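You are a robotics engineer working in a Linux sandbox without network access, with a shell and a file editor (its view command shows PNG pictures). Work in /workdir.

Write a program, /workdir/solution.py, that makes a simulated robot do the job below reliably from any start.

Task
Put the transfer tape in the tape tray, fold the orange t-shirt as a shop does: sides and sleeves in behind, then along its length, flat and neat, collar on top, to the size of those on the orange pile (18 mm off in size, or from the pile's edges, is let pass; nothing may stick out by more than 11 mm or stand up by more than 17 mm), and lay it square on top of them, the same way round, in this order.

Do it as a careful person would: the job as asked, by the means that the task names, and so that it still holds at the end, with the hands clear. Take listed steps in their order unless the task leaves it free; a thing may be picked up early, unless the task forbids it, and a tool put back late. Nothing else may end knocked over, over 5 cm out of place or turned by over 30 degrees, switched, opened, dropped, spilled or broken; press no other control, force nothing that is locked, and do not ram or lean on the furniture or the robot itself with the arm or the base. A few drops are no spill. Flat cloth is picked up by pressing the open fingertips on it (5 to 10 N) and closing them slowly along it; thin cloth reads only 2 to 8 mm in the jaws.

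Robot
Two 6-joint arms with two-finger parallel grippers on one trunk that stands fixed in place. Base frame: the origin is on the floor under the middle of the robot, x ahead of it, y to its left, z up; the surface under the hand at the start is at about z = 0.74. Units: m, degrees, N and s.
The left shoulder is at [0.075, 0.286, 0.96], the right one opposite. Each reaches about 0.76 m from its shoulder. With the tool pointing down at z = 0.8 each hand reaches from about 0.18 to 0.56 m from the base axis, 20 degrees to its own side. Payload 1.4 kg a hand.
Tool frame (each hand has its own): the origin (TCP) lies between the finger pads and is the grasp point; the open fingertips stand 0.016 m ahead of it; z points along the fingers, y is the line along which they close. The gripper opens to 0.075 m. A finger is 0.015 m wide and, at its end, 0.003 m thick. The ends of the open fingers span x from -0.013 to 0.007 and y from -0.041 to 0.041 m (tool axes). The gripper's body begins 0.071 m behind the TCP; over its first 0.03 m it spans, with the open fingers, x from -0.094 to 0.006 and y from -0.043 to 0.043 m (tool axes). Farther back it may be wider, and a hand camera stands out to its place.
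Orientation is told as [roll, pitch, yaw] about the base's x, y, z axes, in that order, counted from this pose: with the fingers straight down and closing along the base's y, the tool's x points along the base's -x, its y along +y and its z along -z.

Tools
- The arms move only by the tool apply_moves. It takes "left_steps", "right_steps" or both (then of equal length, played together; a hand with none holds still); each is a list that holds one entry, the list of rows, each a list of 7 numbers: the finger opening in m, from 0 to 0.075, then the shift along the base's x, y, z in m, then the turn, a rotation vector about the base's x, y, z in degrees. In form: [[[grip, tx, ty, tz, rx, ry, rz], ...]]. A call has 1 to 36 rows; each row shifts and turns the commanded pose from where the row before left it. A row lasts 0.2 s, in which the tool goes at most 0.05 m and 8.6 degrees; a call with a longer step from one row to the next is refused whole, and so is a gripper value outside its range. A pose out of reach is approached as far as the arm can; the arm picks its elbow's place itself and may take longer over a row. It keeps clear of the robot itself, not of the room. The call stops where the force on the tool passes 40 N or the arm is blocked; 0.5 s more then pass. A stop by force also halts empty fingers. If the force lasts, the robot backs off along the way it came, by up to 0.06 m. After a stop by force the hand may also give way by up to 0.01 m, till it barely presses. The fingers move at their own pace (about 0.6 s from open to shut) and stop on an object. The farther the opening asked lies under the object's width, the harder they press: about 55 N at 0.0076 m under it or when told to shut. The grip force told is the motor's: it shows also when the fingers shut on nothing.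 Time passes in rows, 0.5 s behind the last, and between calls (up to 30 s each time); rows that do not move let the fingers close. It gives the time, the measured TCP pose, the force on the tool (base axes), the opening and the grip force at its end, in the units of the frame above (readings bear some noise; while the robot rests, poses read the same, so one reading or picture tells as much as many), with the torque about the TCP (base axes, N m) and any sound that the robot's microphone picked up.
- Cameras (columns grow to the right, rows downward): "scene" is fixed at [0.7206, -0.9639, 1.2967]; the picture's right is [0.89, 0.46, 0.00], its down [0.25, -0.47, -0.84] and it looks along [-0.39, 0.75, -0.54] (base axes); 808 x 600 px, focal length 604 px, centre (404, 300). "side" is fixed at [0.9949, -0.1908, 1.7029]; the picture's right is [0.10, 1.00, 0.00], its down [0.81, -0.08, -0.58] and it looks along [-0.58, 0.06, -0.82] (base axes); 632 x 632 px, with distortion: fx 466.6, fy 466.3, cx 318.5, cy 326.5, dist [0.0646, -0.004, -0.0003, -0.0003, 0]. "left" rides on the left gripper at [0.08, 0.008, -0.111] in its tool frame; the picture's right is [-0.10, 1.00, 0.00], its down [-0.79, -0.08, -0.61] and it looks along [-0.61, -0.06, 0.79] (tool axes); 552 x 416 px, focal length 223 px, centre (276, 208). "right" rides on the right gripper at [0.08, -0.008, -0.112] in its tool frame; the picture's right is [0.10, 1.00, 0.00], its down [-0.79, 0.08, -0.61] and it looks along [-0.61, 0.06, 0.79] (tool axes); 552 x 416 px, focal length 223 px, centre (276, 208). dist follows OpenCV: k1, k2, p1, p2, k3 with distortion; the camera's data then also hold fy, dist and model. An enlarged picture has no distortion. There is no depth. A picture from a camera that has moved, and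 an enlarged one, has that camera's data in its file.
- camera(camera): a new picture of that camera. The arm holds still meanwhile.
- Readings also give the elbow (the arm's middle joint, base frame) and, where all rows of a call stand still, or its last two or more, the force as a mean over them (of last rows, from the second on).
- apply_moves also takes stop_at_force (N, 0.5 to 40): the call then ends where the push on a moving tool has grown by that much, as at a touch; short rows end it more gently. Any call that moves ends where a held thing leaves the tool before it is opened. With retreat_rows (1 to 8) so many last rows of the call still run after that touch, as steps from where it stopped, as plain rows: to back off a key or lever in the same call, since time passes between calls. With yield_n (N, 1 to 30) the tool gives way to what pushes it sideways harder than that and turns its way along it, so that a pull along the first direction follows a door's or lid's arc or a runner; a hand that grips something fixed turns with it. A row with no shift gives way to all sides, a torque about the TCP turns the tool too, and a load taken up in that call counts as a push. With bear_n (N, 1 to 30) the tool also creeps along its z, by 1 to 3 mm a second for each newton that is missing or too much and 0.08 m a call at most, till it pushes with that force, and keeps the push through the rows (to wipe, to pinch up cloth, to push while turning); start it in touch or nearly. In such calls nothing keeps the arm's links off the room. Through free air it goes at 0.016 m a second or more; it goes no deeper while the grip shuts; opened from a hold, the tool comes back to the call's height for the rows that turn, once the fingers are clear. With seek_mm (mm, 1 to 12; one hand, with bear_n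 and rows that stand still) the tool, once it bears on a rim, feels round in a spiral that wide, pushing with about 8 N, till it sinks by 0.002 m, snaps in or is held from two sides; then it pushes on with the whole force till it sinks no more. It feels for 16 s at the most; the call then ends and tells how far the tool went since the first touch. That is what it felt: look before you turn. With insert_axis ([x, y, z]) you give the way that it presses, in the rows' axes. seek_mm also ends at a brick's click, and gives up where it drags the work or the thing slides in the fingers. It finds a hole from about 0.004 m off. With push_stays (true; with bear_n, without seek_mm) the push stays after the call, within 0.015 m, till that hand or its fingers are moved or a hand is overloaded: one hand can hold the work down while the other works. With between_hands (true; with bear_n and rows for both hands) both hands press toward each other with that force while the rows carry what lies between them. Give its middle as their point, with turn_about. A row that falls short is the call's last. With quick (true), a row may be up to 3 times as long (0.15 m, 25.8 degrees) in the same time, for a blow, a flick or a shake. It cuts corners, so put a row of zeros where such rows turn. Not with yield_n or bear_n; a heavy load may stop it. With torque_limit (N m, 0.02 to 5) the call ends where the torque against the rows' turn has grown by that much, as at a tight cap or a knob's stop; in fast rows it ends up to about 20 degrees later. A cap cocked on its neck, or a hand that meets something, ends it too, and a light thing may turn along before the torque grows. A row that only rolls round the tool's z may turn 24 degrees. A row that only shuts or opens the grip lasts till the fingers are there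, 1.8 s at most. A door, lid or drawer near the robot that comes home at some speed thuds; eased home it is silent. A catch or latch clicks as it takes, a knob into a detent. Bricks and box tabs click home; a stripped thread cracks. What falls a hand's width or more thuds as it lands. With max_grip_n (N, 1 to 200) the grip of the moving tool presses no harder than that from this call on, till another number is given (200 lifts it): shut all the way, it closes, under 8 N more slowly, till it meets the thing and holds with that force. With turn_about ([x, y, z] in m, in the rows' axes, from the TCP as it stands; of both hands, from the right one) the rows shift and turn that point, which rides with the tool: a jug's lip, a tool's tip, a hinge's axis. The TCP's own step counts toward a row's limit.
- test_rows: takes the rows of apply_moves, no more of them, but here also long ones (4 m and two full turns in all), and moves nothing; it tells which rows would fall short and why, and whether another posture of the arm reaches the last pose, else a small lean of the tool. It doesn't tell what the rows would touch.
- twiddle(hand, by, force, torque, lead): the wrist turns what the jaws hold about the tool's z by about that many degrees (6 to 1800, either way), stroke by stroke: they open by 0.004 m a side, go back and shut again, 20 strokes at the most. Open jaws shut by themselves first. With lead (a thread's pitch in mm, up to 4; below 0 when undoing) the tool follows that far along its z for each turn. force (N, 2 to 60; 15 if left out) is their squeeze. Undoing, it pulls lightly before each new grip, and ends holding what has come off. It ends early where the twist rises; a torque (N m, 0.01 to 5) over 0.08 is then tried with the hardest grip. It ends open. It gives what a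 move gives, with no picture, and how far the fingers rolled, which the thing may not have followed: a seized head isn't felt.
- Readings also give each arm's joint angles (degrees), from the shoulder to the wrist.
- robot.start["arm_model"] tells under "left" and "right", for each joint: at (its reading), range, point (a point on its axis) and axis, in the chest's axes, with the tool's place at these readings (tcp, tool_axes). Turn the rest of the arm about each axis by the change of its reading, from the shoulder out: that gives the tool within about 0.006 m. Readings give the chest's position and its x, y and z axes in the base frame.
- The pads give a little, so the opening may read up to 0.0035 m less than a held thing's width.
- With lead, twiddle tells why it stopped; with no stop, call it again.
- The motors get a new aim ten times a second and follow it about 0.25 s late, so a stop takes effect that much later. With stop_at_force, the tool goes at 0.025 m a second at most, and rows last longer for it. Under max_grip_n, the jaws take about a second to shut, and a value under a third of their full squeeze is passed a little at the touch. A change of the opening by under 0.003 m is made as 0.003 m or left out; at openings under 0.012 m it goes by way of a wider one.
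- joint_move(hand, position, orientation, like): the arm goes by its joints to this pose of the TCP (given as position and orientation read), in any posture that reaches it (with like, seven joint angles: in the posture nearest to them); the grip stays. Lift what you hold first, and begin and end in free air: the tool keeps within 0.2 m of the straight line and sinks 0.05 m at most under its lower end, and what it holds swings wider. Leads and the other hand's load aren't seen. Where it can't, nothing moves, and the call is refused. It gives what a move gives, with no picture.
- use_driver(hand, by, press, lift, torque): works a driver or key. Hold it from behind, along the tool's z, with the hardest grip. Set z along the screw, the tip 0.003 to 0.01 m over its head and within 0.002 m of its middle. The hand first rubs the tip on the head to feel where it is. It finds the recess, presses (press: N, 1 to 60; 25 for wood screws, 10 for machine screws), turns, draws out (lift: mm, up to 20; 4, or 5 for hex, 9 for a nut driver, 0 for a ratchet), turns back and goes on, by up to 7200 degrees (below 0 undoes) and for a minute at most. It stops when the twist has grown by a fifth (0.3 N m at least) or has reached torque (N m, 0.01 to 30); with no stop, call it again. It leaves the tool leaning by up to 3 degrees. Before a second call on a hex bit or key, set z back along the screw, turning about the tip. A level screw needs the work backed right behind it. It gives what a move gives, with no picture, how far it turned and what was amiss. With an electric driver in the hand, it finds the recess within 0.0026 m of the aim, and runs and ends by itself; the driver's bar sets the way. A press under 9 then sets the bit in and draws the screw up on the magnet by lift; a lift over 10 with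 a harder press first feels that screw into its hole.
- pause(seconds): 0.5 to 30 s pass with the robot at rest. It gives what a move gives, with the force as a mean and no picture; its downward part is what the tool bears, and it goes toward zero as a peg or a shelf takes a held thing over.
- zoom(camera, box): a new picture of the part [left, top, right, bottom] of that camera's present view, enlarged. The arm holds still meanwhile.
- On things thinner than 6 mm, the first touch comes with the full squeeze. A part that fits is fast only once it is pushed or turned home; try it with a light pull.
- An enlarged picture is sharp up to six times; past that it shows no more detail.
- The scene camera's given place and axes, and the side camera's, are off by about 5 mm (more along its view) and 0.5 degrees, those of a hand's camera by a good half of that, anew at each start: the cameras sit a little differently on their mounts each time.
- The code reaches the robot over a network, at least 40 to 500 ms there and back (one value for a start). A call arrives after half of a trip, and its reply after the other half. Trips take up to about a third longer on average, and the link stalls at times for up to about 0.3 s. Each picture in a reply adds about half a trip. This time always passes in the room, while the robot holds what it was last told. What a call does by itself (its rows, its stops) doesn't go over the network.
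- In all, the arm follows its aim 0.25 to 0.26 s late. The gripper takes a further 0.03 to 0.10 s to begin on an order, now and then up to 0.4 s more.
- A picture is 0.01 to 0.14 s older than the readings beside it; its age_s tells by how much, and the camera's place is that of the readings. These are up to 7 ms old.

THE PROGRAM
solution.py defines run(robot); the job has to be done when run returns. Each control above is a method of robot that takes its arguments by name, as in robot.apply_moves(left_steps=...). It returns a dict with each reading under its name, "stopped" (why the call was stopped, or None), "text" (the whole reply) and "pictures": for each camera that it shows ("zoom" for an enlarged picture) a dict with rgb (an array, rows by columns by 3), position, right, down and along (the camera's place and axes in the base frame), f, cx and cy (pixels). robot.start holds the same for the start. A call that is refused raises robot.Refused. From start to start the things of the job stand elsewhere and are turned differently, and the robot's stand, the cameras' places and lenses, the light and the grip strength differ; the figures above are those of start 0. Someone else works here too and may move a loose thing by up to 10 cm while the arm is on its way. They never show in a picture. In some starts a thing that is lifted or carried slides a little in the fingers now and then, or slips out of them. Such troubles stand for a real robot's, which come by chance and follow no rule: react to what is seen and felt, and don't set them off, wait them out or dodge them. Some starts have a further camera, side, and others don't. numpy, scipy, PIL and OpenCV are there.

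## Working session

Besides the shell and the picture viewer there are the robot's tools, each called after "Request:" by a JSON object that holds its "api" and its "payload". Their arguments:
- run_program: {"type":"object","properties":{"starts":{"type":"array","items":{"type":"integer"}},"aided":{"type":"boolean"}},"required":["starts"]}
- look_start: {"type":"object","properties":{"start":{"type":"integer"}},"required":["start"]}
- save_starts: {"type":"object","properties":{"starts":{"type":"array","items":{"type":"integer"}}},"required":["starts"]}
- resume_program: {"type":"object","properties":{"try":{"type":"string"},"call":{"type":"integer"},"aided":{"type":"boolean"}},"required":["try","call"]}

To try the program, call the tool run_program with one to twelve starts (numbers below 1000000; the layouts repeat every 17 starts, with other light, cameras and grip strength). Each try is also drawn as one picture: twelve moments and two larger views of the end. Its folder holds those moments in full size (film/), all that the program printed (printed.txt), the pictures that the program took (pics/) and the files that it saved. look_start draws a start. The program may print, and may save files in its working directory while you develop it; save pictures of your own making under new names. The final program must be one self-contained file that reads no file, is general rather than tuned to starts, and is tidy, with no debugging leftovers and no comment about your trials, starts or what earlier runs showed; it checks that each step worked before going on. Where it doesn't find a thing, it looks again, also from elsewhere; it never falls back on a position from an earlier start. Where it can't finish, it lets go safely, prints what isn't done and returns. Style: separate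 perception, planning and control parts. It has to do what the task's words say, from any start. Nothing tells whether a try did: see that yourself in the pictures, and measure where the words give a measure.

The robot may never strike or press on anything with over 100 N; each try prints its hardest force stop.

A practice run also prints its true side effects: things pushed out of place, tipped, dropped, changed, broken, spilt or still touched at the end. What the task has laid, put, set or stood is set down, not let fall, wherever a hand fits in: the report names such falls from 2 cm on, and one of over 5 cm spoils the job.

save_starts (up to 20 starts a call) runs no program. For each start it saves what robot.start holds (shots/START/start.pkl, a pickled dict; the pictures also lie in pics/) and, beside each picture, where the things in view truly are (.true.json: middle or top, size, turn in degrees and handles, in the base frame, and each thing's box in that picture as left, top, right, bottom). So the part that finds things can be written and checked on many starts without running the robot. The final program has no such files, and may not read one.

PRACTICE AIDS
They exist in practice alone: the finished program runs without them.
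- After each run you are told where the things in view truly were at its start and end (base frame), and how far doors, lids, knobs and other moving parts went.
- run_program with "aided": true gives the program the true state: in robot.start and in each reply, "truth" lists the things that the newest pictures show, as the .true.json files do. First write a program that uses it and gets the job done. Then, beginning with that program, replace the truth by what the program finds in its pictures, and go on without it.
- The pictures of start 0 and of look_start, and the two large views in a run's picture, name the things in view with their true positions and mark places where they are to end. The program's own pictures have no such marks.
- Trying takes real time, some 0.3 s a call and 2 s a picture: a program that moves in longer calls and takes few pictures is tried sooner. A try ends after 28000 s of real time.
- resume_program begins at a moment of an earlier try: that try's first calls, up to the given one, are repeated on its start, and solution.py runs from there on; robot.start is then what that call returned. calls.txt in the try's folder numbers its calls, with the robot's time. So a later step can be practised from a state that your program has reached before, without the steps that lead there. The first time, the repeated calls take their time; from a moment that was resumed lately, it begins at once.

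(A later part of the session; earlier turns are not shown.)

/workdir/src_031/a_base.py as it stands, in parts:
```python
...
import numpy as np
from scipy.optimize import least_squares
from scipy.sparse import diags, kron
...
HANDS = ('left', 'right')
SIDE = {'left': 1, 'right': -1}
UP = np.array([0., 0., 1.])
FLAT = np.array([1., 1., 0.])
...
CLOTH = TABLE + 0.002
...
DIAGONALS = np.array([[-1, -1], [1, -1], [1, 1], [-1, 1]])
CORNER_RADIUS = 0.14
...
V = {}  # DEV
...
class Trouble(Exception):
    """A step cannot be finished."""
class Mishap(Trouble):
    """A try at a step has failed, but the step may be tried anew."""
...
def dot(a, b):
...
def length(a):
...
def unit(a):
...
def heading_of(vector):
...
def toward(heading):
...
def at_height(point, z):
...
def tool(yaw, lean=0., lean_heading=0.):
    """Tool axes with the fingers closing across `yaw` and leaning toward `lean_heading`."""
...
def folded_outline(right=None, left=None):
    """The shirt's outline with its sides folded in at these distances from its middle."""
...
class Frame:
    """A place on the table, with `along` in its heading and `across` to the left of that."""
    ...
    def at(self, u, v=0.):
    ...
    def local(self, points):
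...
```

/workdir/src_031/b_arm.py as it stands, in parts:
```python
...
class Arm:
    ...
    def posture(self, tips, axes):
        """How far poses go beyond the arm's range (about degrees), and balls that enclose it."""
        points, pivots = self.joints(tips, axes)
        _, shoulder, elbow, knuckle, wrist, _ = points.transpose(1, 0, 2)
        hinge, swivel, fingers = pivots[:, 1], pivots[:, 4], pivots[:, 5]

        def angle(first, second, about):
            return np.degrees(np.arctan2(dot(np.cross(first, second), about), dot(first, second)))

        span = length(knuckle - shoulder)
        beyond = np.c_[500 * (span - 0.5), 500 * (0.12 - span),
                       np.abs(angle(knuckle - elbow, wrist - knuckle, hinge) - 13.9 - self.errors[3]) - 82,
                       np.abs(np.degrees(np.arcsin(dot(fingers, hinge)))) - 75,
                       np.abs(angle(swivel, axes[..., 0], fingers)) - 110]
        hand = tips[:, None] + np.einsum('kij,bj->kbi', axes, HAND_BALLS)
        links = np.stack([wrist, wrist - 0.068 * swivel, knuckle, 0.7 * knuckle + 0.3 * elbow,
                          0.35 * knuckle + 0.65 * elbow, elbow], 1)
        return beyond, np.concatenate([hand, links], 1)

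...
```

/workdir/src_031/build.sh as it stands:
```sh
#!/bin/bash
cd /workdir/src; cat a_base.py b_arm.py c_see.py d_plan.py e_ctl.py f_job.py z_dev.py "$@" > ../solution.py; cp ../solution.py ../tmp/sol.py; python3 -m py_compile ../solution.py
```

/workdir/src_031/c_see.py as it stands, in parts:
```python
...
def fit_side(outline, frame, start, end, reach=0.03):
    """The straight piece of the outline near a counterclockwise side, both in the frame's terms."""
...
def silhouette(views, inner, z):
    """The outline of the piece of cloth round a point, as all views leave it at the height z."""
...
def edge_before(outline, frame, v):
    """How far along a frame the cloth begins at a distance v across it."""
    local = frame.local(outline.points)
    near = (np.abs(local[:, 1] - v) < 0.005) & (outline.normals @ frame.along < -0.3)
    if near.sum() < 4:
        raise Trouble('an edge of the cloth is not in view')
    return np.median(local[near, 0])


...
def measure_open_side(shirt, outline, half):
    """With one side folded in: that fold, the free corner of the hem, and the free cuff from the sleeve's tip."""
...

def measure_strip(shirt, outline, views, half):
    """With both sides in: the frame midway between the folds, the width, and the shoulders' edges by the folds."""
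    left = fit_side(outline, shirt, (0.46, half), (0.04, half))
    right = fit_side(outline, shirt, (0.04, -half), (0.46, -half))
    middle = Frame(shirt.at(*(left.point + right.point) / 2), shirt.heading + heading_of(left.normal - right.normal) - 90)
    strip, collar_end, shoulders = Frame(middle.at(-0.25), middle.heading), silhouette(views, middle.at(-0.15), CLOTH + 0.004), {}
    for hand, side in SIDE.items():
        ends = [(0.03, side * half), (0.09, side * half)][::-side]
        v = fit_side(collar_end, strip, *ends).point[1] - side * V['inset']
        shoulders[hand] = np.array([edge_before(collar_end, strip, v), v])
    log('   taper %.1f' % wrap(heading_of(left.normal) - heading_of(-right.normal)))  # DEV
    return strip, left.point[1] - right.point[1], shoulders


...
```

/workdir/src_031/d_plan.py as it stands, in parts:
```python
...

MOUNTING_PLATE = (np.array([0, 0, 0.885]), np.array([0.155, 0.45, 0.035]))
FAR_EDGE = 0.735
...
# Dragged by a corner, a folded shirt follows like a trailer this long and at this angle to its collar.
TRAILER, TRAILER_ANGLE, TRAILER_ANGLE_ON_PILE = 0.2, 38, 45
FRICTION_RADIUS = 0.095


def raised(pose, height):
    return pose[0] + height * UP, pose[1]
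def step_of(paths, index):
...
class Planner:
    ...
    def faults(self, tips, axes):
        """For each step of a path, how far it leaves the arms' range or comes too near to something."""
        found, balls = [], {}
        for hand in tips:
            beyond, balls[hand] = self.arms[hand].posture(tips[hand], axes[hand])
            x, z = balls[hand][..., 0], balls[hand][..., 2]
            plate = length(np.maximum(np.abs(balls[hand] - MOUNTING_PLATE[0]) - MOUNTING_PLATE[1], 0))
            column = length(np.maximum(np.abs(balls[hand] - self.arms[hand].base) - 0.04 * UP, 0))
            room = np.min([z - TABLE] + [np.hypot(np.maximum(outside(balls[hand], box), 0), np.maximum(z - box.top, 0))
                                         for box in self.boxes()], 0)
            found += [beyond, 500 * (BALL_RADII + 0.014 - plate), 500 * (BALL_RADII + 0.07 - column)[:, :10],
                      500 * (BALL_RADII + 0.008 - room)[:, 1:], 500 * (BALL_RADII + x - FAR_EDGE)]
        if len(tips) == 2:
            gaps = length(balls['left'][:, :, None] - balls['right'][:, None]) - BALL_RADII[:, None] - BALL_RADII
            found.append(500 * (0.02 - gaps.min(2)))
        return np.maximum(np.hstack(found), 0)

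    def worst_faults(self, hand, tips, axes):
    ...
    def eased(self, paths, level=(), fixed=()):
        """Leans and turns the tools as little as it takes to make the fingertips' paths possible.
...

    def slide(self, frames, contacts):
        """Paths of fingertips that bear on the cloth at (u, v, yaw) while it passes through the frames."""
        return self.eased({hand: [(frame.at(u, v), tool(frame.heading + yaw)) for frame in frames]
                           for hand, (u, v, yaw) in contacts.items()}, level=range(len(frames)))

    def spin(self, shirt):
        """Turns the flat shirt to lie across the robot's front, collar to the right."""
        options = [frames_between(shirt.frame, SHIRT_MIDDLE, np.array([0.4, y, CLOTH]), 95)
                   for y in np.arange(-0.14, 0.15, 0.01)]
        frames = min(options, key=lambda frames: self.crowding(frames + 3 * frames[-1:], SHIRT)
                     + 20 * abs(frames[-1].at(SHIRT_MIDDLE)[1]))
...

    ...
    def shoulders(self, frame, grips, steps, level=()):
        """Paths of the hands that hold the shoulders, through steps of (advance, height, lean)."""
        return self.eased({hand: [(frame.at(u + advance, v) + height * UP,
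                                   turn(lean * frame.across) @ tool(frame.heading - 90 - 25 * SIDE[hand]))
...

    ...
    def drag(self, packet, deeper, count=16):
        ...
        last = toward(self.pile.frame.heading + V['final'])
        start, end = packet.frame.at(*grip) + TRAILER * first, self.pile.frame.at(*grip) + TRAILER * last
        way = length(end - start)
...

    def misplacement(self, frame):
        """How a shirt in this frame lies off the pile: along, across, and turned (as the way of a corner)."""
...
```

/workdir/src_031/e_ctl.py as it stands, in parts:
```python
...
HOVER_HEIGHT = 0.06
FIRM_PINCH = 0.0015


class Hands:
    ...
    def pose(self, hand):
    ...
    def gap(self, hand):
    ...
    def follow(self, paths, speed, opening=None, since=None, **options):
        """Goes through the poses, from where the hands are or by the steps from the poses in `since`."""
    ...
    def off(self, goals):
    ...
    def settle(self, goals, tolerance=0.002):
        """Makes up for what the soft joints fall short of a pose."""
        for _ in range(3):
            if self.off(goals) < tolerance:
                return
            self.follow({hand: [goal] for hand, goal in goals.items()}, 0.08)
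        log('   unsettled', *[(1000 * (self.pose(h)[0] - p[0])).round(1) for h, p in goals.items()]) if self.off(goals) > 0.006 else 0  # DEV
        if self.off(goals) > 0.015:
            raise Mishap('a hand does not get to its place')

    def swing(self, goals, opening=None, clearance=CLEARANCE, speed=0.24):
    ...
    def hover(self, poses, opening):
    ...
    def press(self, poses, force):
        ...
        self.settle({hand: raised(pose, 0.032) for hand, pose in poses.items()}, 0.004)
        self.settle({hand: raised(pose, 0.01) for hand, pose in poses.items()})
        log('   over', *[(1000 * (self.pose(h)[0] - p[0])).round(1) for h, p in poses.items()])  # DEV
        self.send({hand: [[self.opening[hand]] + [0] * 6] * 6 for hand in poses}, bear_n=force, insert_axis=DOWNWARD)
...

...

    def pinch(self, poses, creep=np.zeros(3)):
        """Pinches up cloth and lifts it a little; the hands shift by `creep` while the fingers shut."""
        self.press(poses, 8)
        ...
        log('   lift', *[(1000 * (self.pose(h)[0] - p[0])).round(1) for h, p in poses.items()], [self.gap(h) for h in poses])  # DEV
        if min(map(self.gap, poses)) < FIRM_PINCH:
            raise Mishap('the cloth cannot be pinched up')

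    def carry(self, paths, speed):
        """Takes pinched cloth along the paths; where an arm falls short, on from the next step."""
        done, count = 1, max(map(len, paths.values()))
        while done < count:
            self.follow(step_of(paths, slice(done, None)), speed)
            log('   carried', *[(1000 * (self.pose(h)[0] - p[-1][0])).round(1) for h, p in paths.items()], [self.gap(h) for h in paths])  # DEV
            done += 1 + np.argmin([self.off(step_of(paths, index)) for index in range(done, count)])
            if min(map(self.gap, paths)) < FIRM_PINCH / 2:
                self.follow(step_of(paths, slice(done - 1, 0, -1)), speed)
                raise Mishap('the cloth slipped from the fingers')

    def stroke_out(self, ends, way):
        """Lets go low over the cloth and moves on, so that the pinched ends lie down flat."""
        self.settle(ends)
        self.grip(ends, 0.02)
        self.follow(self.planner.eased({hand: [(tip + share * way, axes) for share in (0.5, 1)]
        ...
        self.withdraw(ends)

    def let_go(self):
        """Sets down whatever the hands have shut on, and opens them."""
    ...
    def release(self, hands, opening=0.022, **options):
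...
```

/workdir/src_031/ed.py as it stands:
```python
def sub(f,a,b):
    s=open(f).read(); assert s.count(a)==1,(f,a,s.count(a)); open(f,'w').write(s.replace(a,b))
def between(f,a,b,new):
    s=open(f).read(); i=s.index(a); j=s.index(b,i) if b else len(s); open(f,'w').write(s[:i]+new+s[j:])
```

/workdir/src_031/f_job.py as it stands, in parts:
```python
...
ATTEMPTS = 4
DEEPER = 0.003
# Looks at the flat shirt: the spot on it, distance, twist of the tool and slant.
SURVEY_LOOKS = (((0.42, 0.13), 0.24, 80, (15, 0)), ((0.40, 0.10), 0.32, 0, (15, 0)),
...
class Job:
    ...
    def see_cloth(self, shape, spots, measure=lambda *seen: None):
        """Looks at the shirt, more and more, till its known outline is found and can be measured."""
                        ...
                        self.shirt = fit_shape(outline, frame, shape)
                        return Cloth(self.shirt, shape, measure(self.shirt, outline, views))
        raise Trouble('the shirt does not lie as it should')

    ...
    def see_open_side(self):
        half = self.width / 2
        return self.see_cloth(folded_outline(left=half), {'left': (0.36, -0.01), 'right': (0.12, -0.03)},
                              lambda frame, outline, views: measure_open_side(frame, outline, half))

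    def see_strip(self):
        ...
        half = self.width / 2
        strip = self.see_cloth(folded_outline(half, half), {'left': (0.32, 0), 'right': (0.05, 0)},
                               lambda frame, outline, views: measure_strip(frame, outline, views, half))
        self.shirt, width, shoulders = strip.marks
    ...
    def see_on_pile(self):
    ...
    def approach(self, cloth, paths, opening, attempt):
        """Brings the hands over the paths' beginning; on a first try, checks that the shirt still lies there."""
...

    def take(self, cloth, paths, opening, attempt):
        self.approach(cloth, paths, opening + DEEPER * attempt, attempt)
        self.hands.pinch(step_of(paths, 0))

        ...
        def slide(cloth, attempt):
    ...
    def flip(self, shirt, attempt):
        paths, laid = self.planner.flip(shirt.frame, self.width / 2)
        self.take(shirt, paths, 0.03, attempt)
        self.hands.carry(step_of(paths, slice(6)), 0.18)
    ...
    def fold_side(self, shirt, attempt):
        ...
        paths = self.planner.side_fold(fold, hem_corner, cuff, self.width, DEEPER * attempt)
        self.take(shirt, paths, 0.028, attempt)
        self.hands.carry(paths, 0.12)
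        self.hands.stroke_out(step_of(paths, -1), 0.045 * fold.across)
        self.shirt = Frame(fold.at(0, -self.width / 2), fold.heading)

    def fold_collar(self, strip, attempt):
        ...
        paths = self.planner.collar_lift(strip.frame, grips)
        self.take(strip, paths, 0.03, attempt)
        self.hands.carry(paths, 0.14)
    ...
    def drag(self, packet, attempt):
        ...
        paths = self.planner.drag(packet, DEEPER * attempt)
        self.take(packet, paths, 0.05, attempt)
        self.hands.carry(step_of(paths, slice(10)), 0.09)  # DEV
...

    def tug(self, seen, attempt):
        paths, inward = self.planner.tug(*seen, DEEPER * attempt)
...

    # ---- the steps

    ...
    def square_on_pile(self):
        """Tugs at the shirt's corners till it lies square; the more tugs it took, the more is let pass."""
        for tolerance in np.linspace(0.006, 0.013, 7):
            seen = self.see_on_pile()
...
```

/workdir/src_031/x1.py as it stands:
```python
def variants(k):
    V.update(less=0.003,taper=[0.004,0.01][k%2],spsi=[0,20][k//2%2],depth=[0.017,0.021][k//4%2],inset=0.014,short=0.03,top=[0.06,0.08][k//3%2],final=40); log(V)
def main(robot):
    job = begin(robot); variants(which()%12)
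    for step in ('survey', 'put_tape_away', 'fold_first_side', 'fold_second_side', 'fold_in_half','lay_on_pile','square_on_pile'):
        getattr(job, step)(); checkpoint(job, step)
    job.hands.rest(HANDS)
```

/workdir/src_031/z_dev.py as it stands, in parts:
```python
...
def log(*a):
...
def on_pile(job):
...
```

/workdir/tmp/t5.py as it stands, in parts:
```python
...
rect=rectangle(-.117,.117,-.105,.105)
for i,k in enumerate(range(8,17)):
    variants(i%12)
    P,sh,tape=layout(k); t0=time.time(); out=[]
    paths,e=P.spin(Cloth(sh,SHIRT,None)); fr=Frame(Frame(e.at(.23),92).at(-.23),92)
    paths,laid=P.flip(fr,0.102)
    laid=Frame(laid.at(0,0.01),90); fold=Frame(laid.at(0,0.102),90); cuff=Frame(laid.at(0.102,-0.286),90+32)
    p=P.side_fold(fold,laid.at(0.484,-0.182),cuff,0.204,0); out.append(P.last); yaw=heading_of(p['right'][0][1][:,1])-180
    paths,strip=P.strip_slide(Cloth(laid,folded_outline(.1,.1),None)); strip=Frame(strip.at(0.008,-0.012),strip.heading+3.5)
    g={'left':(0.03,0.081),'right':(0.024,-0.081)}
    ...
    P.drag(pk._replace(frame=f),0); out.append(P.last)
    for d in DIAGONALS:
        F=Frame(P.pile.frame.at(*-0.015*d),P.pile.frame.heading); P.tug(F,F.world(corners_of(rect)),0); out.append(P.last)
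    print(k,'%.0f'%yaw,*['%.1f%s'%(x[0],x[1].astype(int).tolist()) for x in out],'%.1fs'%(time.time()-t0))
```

```bash
cd /workdir/src; python3 - <<'E'
from ed import *
# arm model
sub('b_arm.py',"span = length(knuckle - shoulder)\n        beyond = np.c_[500 * (span - 0.5)","span = length(knuckle - shoulder - self.errors[18:] / 1000)\n        beyond = np.c_[500 * (span - 0.492)")
sub('d_plan.py',"(np.array([0, 0, 0.885]), np.array([0.155, 0.45, 0.035]))","(np.array([0, 0, 0.875]), np.array([0.18, 0.44, 0.015]))")
sub('d_plan.py',"BALL_RADII + 0.014 - plate","BALL_RADII + 0.016 - plate")
sub('d_plan.py',"500 * (0.02 - gaps.min(2))","500 * (0.028 - gaps.min(2))")
sub('a_base.py',"import least_squares","import least_squares, nnls")
# perception
sub('c_see.py',"return np.median(local[near, 0])","return np.percentile(local[near, 0], 70)")
sub('c_see.py',"if near.sum() < 4:\n        raise Trouble('an edge of the cloth is not in view')","if near.sum() < 3:\n        raise Trouble('an edge of the cloth is not in view')")
sub('c_see.py',"def measure_strip(shirt, outline, views, half):","def measure_strip(shirt, outline, half):")
sub('c_see.py',"strip, collar_end, shoulders = Frame(middle.at(-0.25), middle.heading), silhouette(views, middle.at(-0.15), CLOTH + 0.004), {}","strip, shoulders = Frame(middle.at(-0.25), middle.heading), {}")
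sub('c_see.py',"fit_side(collar_end, strip, *ends).point[1]","fit_side(outline, strip, *ends, 0.04).point[1]")
sub('c_see.py',"edge_before(collar_end, strip, v)","edge_before(outline, strip, v)")
sub('f_job.py',"measure(self.shirt, outline, views))","measure(self.shirt, outline, self.width / 2))")
sub('f_job.py',"""        half = self.width / 2
        return self.see_cloth(folded_outline(left=half), {'left': (0.36, -0.01), 'right': (0.12, -0.03)},
                              lambda frame, outline, views: measure_open_side(frame, outline, half))""","""        return self.see_cloth(folded_outline(left=self.width / 2), {'left': (0.36, -0.01), 'right': (0.12, -0.03)},
                              measure_open_side)""")
sub('f_job.py',"""{'left': (0.32, 0), 'right': (0.05, 0)},
                               lambda frame, outline, views: measure_strip(frame, outline, views, half))""","""{'left': (0.32, 0), 'right': (0.05, 0)}, measure_strip)""")
# slides keep the cloth taut
between('d_plan.py',"    def slide(self, frames, contacts):","    def spin(",'''    def slide(self, frames, contacts):
        """Paths of fingertips that bear on the cloth at (u, v, yaw), and draw it taut, while it passes through the frames."""
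        middle, paths = np.mean(list(contacts.values()), 0)[:2], {}
        for hand, (*spot, yaw) in contacts.items():
            paths[hand] = [(frame.at(*spot + V['spread'] * min(1, step / 3) * unit(spot - middle)), tool(frame.heading + yaw))
                           for step, frame in enumerate(frames)]
        return self.eased(paths, level=range(len(frames)))

''')
sub('d_plan.py',"frame.at(u + advance, v) + height * UP,","frame.at(u + advance, v - V['slack'] * SIDE[hand] * (height > 0)) + height * UP,")
sub('d_plan.py',"self.pile.frame.at(*grip) + TRAILER * last","self.pile.frame.at(*grip + [V['early'], 0]) + TRAILER * last")
sub('d_plan.py',"TRAILER, TRAILER_ANGLE, TRAILER_ANGLE_ON_PILE = 0.2, 38, 45","TRAILER, TRAILER_ANGLE, TRAILER_ANGLE_ON_PILE = 0.2, 38, 45")
between('d_plan.py',"    def tug(self",None,'''    def tug(self, frame, corners, misses):
        """The largest of the outward pulls at corners that together square the shirt on the pile.

        The corners by the fold hold best, and a corner is shunned by the number of misses at it.
        """
        grips, ways, effects = [], [], []
        for corner, (end, side), missed in zip(corners, DIAGONALS, misses):
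            inset = np.array([0.005, 0.017]) + DEEPER * missed
            grips.append(at_height(corner - inset * [end, side] @ frame.axes, self.pile.top + 0.012))
            lever = (grips[-1] - frame.origin) * FLAT
            for angle in range(-50, 51, 10):
                pull = toward(heading_of(lever) + angle)
                spin = np.cross(lever, pull) / FRICTION_RADIUS ** 2
                ways.append(pull + np.cross(spin, lever))
                effort = (0.3 if end > 0 else 0.05) * 1.7 ** missed * length(ways[-1])
                effects.append([*self.pile.frame.axes @ pull, CORNER_RADIUS * spin[2], effort])
        amounts = nnls(np.transpose(effects), np.r_[-self.misplacement(frame), 0])[0]
        ways = (amounts[:, None] * ways).reshape(4, -1, 3).sum(1)
        best = length(ways).argmax()
        end, grip, axes = DIAGONALS[best, 0], grips[best], tool(frame.heading - 90)
        inward = -end * frame.along
        goal = grip + ways[best] + 0.004 * end * inward
        log('   tug at', self.pile.frame.local(grip), 'by', (1000 * ways @ self.pile.frame.axes.T).round().astype(int).tolist())  # DEV
        path = [grip, grip + 0.014 * UP + 0.008 * inward, goal + 0.014 * UP, goal + 0.006 * UP]
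        return self.eased({'right': [(tip, axes) for tip in path]}, level=range(len(path))), best


''')
sub('d_plan.py',"FRICTION_RADIUS = 0.095\n","FRICTION_RADIUS = 0.095\n# After a miss, a pinch is set this much farther in from the cloth's edge.\nDEEPER = 0.003\n")
sub('f_job.py',"DEEPER = 0.003\n","")
# control
sub('e_ctl.py','''        """Makes up for what the soft joints fall short of a pose."""
        for _ in range(3):
            if self.off(goals) < tolerance:
                return
            self.follow({hand: [goal] for hand, goal in goals.items()}, 0.08)
''','''        """Makes up for what the soft joints fall short of a pose; tells whether the hands are near it."""
        for share in (1, 1, 0.6):
            if self.off(goals) > tolerance:
                self.follow({hand: [(share * tip + (1 - share) * self.pose(hand)[0], axes)]
                             for hand, (tip, axes) in goals.items()}, 0.08)
''')
sub('e_ctl.py','''        if self.off(goals) > 0.015:
            raise Mishap('a hand does not get to its place')
''','''        return self.off(goals) < 0.015
''')
sub('e_ctl.py','''        self.settle({hand: raised(pose, 0.01) for hand, pose in poses.items()})
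''','''        if not self.settle({hand: raised(pose, 0.01) for hand, pose in poses.items()}):
            raise Mishap('a hand does not get to its place')
''')
sub('e_ctl.py',"def pinch(self, poses, creep=np.zeros(3)):\n        \"\"\"Pinches up cloth and lifts it a little;","def pinch(self, poses, thickness, creep=np.zeros(3)):\n        \"\"\"Pinches up at least this thickness of cloth and lifts it a little;")
sub('e_ctl.py',"< FIRM_PINCH:","< thickness:")
sub('e_ctl.py',"FIRM_PINCH = 0.0015\n","# What the fingers read on a pleat of one layer of cloth, and on one of the shirt's front and back together.\nTHIN_PINCH, THICK_PINCH = 0.0014, 0.0025\n")
between('e_ctl.py',"    def carry(self","    def stroke_out",'''    def carry(self, paths, speed):
        """Takes pinched cloth along the paths; where the arms are held up, on from the next step."""
        done, count = 1, max(map(len, paths.values()))
        while done < count:
            self.follow(step_of(paths, slice(done, None)), speed)
            log('   carried', *[(1000 * (self.pose(h)[0] - p[-1][0])).round(1) for h, p in paths.items()], [self.gap(h) for h in paths])  # DEV
            done += 1 + np.argmin([self.off(step_of(paths, index)) for index in range(done, count)])
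            if not self.holds_cloth(paths) and done < count / 2:
                self.follow(step_of(paths, slice(done - 1, 0, -1)), speed)
                raise Mishap('the cloth slipped from the fingers')

    def holds_cloth(self, hands):
        return min(map(self.gap, hands)) > THIN_PINCH / 2

''')
sub('f_job.py',"""    def take(self, cloth, paths, opening, attempt):
        self.approach(cloth, paths, opening + DEEPER * attempt, attempt)
        self.hands.pinch(step_of(paths, 0))""","""    def take(self, cloth, paths, opening, thickness, attempt):
        self.approach(cloth, paths, opening + DEEPER * attempt, attempt)
        self.hands.pinch(step_of(paths, 0), thickness * 0.9 ** attempt)""")
sub('f_job.py',"self.take(shirt, paths, 0.03, attempt)","self.take(shirt, paths, V['fopen'], THICK_PINCH, attempt)")
sub('f_job.py',"self.take(shirt, paths, 0.028, attempt)","self.take(shirt, paths, 0.028, THIN_PINCH, attempt)")
sub('f_job.py',"self.take(strip, paths, 0.03, attempt)","self.take(strip, paths, 0.03, 0.0021, attempt)")
sub('f_job.py',"self.take(packet, paths, 0.05, attempt)","self.take(packet, paths, 0.05, THICK_PINCH, attempt)")
sub('f_job.py',"        self.hands.stroke_out(step_of(paths, -1), 0.045 * fold.across)\n","        if V['settle']: self.hands.settle(step_of(paths, -1), 0.004)\n        self.hands.release(HANDS)\n")
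between('f_job.py',"    def tug(self","    # ---- the steps",'''    def tug(self, paths, centre):
        """Pinches the corner from outside, with the inner finger all but at rest, and pulls it."""
        log('   plan %.2f' % self.planner.last[0], self.planner.last[1])  # DEV
        tip, axes = paths['right'][0]
        self.hands.hover(step_of(paths, 0), 0.04)
        self.hands.pinch(step_of(paths, 0), THIN_PINCH, 0.016 * np.sign(dot(centre - tip, axes[:, 1])) * axes[:, 1])
        self.hands.carry(paths, 0.05)
        self.hands.settle(step_of(paths, -1))
        self.hands.release(['right'], 0.03)

''')
between('f_job.py',"        for tolerance in np.linspace",None,'''        misses = np.zeros(4)
        for tolerance in np.linspace(0.006, 0.014, 9):
            frame, corners = self.see_on_pile()
            log('on pile', (1000 * self.planner.misplacement(frame)).round(1)); on_pile(self)  # DEV
            if length(self.planner.misplacement(frame)) < tolerance:
                return
            paths, corner = self.planner.tug(frame, corners, misses)
            try:
                self.tug(paths, frame.origin)
            except Mishap as mishap:
                log('   MISHAP', mishap)  # DEV
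                self.hands.let_go()
                misses[corner] += 1
        raise Trouble('the shirt does not come to lie square')


''')
sub('x1.py',"V.update(less=0.003,taper=[0.004,0.01][k%2],spsi=[0,20][k//2%2],depth=[0.017,0.021][k//4%2],inset=0.014,short=0.03,top=[0.06,0.08][k//3%2],final=40)",
 "V.update(less=0.005,taper=0.005,settle=k%2,spsi=[0,20][k//2%2],depth=0.02,inset=0.018,slack=0.003,short=0.03,top=0.06,final=45,early=0.014,spread=[0.006,0.012][k//4%2],fopen=[0.03,0.038][k//3%2])")
E
./build.sh x1.py; cd ..; sed -i 's/P.tug(F,F.world(corners_of(rect)),0)/P.tug(F,F.world(corners_of(rect)),np.zeros(4))/; s/for d in DIAGONALS:/for d in DIAGONALS[[0,3]]:/; s/range(8,17)/range(17)/; s/paths,e=P.spin(Cloth(sh,SHIRT,None));/paths,e=P.spin(Cloth(sh,SHIRT,None)); out.append(P.last);/; s/paths,laid=P.flip(fr,0.102)/paths,laid=P.flip(fr,0.102); out.append(P.last)/; s/strip=Frame(strip.at(0.008/out.append(P.last); strip=Frame(strip.at(0.008/' tmp/t5.py; sed -i "s/x\[1\].astype(int).tolist())/str(x[1].astype(int).tolist()).replace(' ',''))/" tmp/t5.py; python3 tmp/t5.py
```

```text
0 0 0.0[9,16,0,5,8,0] 0.1[18,52,3,2,48,3] 0.0[0,0,0,0,0,0] 0.0[17,17,1,0,6,0] 0.0[30,11,1,4,6,1] 0.0[25,9,0,16,5,1] 0.0[0,0,0] 0.0[0,0,0] 0.0[8,0,0] 2.0s
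1 -360 0.0[8,13,0,6,10,0] 0.1[13,50,3,7,49,3] 0.0[0,0,0,7,1,0] 0.0[9,10,0,0,6,0] 0.0[25,9,3,5,6,1] 0.0[19,9,0,18,6,0] 0.0[0,0,0] 0.0[0,0,0] 0.7[44,10,15] 2.2s
2 -360 0.0[14,19,1,5,9,0] 0.1[16,51,3,4,48,3] 0.0[0,0,0,1,0,0] 0.0[17,17,1,0,6,0] 0.0[30,11,1,4,6,1] 0.0[25,9,0,16,5,1] 0.0[0,0,0] 0.0[0,0,0] 0.3[35,12,10] 2.6s
3 -7 0.0[8,11,0,8,14,0] 0.1[4,48,3,14,51,3] 0.0[0,0,0,20,5,2] 0.0[7,8,0,0,6,0] 0.0[18,8,3,10,6,1] 0.0[13,9,0,21,9,1] 0.0[0,0,0] 0.0[0,0,0] 0.4[41,30,29] 2.6s
4 -1 0.0[8,12,1,7,12,0] 0.1[10,50,3,10,50,3] 0.0[0,0,0,13,2,1] 0.0[10,11,0,0,6,0] 0.0[25,9,3,5,6,1] 0.0[19,9,0,18,6,0] 0.0[0,0,0] 0.0[0,0,0] 0.0[0,0,0] 2.2s
5 -11 0.0[9,11,1,7,13,0] 0.1[8,49,3,12,50,3] 0.0[0,0,0,14,5,1] 0.0[8,9,0,0,6,0] 0.0[18,8,3,10,6,1] 0.0[13,9,0,21,9,1] 0.0[0,0,0] 0.0[0,0,0] 0.4[39,36,32] 2.4s
6 -360 0.0[10,17,1,6,10,0] 0.1[14,51,3,6,49,3] 0.0[0,0,0,5,1,0] 0.0[17,17,1,0,6,0] 0.0[30,11,1,4,6,1] 0.0[25,9,0,16,5,1] 0.0[0,0,0] 0.0[0,0,0] 0.0[0,0,0] 2.1s
7 -360 0.0[13,18,1,5,10,0] 0.1[16,51,3,4,48,3] 0.0[0,0,0,1,0,0] 0.0[17,17,1,0,6,0] 0.0[30,11,1,4,6,1] 0.0[25,9,0,16,5,1] 0.0[0,0,0] 0.0[0,0,0] 0.0[3,0,0] 2.3s
8 -7 0.0[11,17,1,8,15,0] 0.1[4,48,3,16,51,3] 0.0[0,0,0,21,6,2] 0.0[7,8,0,0,6,0] 0.0[18,8,3,12,6,1] 0.0[13,8,0,22,10,1] 0.0[0,0,0] 0.0[8,1,1] 0.4[40,26,27] 3.2s
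9 -8 0.0[2,3,0,9,16,0] 0.1[2,48,3,18,52,3] 0.0[0,0,0,24,7,3] 0.0[6,7,0,0,6,0] 0.0[18,8,3,12,7,1] 0.0[12,8,0,23,12,1] 0.0[0,3,0] 0.6[39,16,17] 0.4[20,4,16] 3.0s
10 -11 0.0[11,12,0,7,12,0] 0.1[8,49,3,12,50,3] 0.0[0,0,0,14,5,1] 0.0[7,8,0,0,6,0] 0.0[18,8,3,10,6,1] 0.0[13,9,0,21,9,1] 0.0[2,0,0] 0.0[5,0,1] 15.2[26,25,24] 2.6s
11 -11 0.0[2,3,0,7,13,0] 0.1[7,49,3,13,50,3] 0.0[0,0,0,16,5,1] 0.0[7,8,0,0,6,0] 0.0[18,8,3,10,6,1] 0.0[13,9,0,21,9,1] 0.0[3,0,0] 0.0[10,0,1] 17.9[25,26,37] 2.7s
12 -1 0.0[16,22,1,6,11,0] 0.1[10,50,3,10,50,3] 0.0[0,0,0,13,2,1] 0.0[9,10,0,0,6,0] 0.0[25,9,3,5,6,1] 0.0[19,9,0,18,6,0] 0.0[2,7,0] 0.0[0,0,0] 0.0[0,0,0] 2.1s
13 -1 0.0[8,14,0,6,11,0] 0.1[10,50,3,10,50,3] 0.0[0,0,0,13,2,1] 0.0[9,10,0,0,6,0] 0.0[25,9,3,5,6,1] 0.0[19,9,0,18,6,0] 0.0[2,7,0] 0.0[0,0,0] 0.0[0,0,0] 2.0s
14 -7 0.0[2,3,0,12,21,0] 0.1[3,47,3,26,53,3] 0.1[0,0,0,34,9,6] 0.0[5,6,0,0,6,0] 0.0[18,8,3,12,6,1] 0.0[12,8,0,25,13,1] 0.0[0,0,0] 0.0[0,0,0] 0.3[34,39,27] 2.8s
15 -1 0.0[15,20,1,6,11,0] 0.1[10,50,3,10,50,3] 0.0[0,0,0,13,2,1] 0.0[9,10,0,0,6,0] 0.0[25,9,3,5,6,1] 0.0[19,9,0,18,6,0] 0.0[3,10,0] 0.0[0,0,0] 0.0[0,0,0] 2.1s
16 -0 0.0[10,15,1,6,11,0] 0.1[12,50,3,8,49,3] 0.0[0,0,0,9,1,0] 0.0[10,11,0,0,6,0] 0.0[25,9,3,5,6,1] 0.0[19,9,0,18,6,0] 0.0[2,0,0] 0.0[6,1,0] 6.8[28,29,18] 2.7s
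```

```bash
cd /workdir/src; python3 - <<'E'
from ed import *
between('d_plan.py',"    def tug(self",None,'''    def tug(self, frame, corners, misses):
        """The largest of the outward pulls at corners that together square the shirt on the pile.

        A corner is shunned where it is awkward to reach, and by the number of misses at it.
        """
        grips, ways, effects = [], [], []
        for corner, diagonal, (*inset, yaw), missed in zip(corners, DIAGONALS, CORNER_GRIPS, misses):
            tip = at_height(corner - np.add(inset, DEEPER * missed) * diagonal @ frame.axes, self.pile.top + 0.012)
            leaning = np.array([tool(frame.heading + yaw, lean, frame.heading + yaw) for lean in (0, -15, 15, -25, 25)])
            awkward = self.worst_faults('right', np.tile(tip, (5, 1)), leaning) + 0.1 * np.arange(5)
            grips.append((tip, leaning[awkward.argmin()]))
            lever = (tip - frame.origin) * FLAT
            for angle in range(-50, 51, 10):
                pull = toward(heading_of(lever) + angle)
                spin = np.cross(lever, pull) / FRICTION_RADIUS ** 2
                ways.append(pull + np.cross(spin, lever))
                effort = 0.1 * (1 + missed + awkward.min()) * length(ways[-1])
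                effects.append([*self.pile.frame.axes @ pull, CORNER_RADIUS * spin[2], effort])
        amounts = nnls(np.transpose(effects), np.r_[-self.misplacement(frame), 0])[0]
        ways = (amounts[:, None] * ways).reshape(4, -1, 3).sum(1)
        best = length(ways).argmax()
        tip, axes = grips[best]
        inward = np.sign(dot(frame.origin - tip, axes[:, 1])) * axes[:, 1]
        goal = tip + ways[best] + V['tugin'] * inward
        log('   tug at', best, self.pile.frame.local(tip), 'by', (1000 * ways @ self.pile.frame.axes.T).round().astype(int).tolist())  # DEV
        path = [tip, tip + 0.014 * UP + 0.008 * inward, goal + 0.014 * UP, goal + 0.006 * UP]
        return self.eased({'right': [(point, axes) for point in path]}, level=range(len(path))), inward, best


''')
sub('d_plan.py',"FRICTION_RADIUS = 0.095\n","""FRICTION_RADIUS = 0.095
# Where each corner of the folded shirt is pinched: in from its end, in from its side, and the tool's yaw.
CORNER_GRIPS = ((0.005, 0.017, -90), (0.022, 0.002, 0), (0.022, 0.002, 0), (0.03, 0.002, 0))
""")
between('f_job.py',"    def tug(self","    # ---- the steps",'''    def tug(self, paths, inward):
        """Pinches a corner from outside, with the inner finger all but at rest, and pulls it."""
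        log('   plan %.2f' % self.planner.last[0], self.planner.last[1])  # DEV
        self.hands.hover(step_of(paths, 0), 0.04)
        self.hands.pinch(step_of(paths, 0), THIN_PINCH, 0.016 * inward)
        self.hands.carry(paths, 0.05)
        self.hands.settle(step_of(paths, -1))
        self.hands.release(['right'], 0.03)

''')
sub('f_job.py',"paths, corner = self.planner.tug","paths, inward, corner = self.planner.tug")
sub('f_job.py',"self.tug(paths, frame.origin)","self.tug(paths, inward)")
sub('x1.py',"early=0.014","early=0,tugin=0")
E
./build.sh x1.py; cd ..; sed -i 's/for d in DIAGONALS\[\[0,3\]\]:/for d in DIAGONALS:/; s/P.tug(F,F.world(corners_of(rect)),np.zeros(4)); out.append(P.last)/b=P.tug(F,F.world(corners_of(rect)),np.zeros(4))[2]; out.append((P.last[0],np.r_[b,P.last[1]]))/; s/for x in out\]/for x in out[-4:]]/' tmp/t5.py; python3 tmp/t5.py
```

```text
0 0 0.0[0,0,0,0] 0.0[1,0,4,0] 0.0[2,0,0,0] 0.0[3,0,8,0] 1.8s
1 -360 0.0[0,0,0,0] 0.0[1,0,0,0] 0.0[2,0,0,0] 0.0[3,0,0,0] 1.7s
2 -360 0.0[0,0,0,0] 0.0[1,0,0,0] 0.0[2,0,0,0] 0.0[3,0,0,0] 2.0s
3 -7 0.0[0,0,0,0] 0.0[1,0,0,0] 0.0[2,0,0,0] 0.0[3,0,0,0] 2.2s
4 -1 0.0[0,0,0,0] 0.0[1,0,0,0] 0.0[2,0,0,0] 0.0[3,0,2,0] 2.1s
5 -11 0.0[0,0,0,0] 0.0[1,0,0,0] 0.0[2,0,0,0] 0.0[3,0,0,0] 2.1s
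6 -360 0.0[0,0,0,0] 0.0[1,1,3,0] 0.0[2,0,0,0] 0.0[3,0,0,0] 1.9s
7 -360 0.0[0,0,0,0] 0.0[1,1,8,0] 0.0[2,0,0,0] 0.0[3,0,0,0] 2.0s
8 -7 0.0[0,0,0,0] 0.0[1,0,0,0] 0.0[2,0,0,0] 0.0[3,0,0,0] 2.6s
9 -8 0.2[0,19,6,12] 0.0[1,0,0,0] 0.0[2,0,0,0] 0.0[3,0,0,0] 2.5s
10 -11 0.0[0,0,0,0] 0.0[1,0,0,0] 0.0[2,0,0,0] 0.0[3,0,0,0] 2.0s
11 -11 0.0[0,0,0,0] 0.0[1,0,0,0] 0.0[2,0,0,0] 0.0[3,0,0,0] 2.3s
12 -1 0.0[0,0,0,0] 0.0[1,0,1,0] 0.0[2,0,0,0] 0.0[3,0,0,0] 2.0s
13 -1 0.0[0,0,0,0] 0.0[1,0,0,0] 0.0[2,0,0,0] 0.0[3,0,0,0] 2.0s
14 -7 0.0[0,0,0,0] 0.0[1,0,0,0] 0.0[2,0,0,0] 0.0[3,0,1,0] 2.7s
15 -1 0.0[0,0,0,0] 0.0[1,0,0,0] 0.0[2,0,2,0] 0.0[3,0,0,0] 2.1s
16 -0 0.0[0,0,0,0] 0.0[1,0,0,0] 0.0[2,0,0,0] 0.0[3,0,0,0] 2.4s
```

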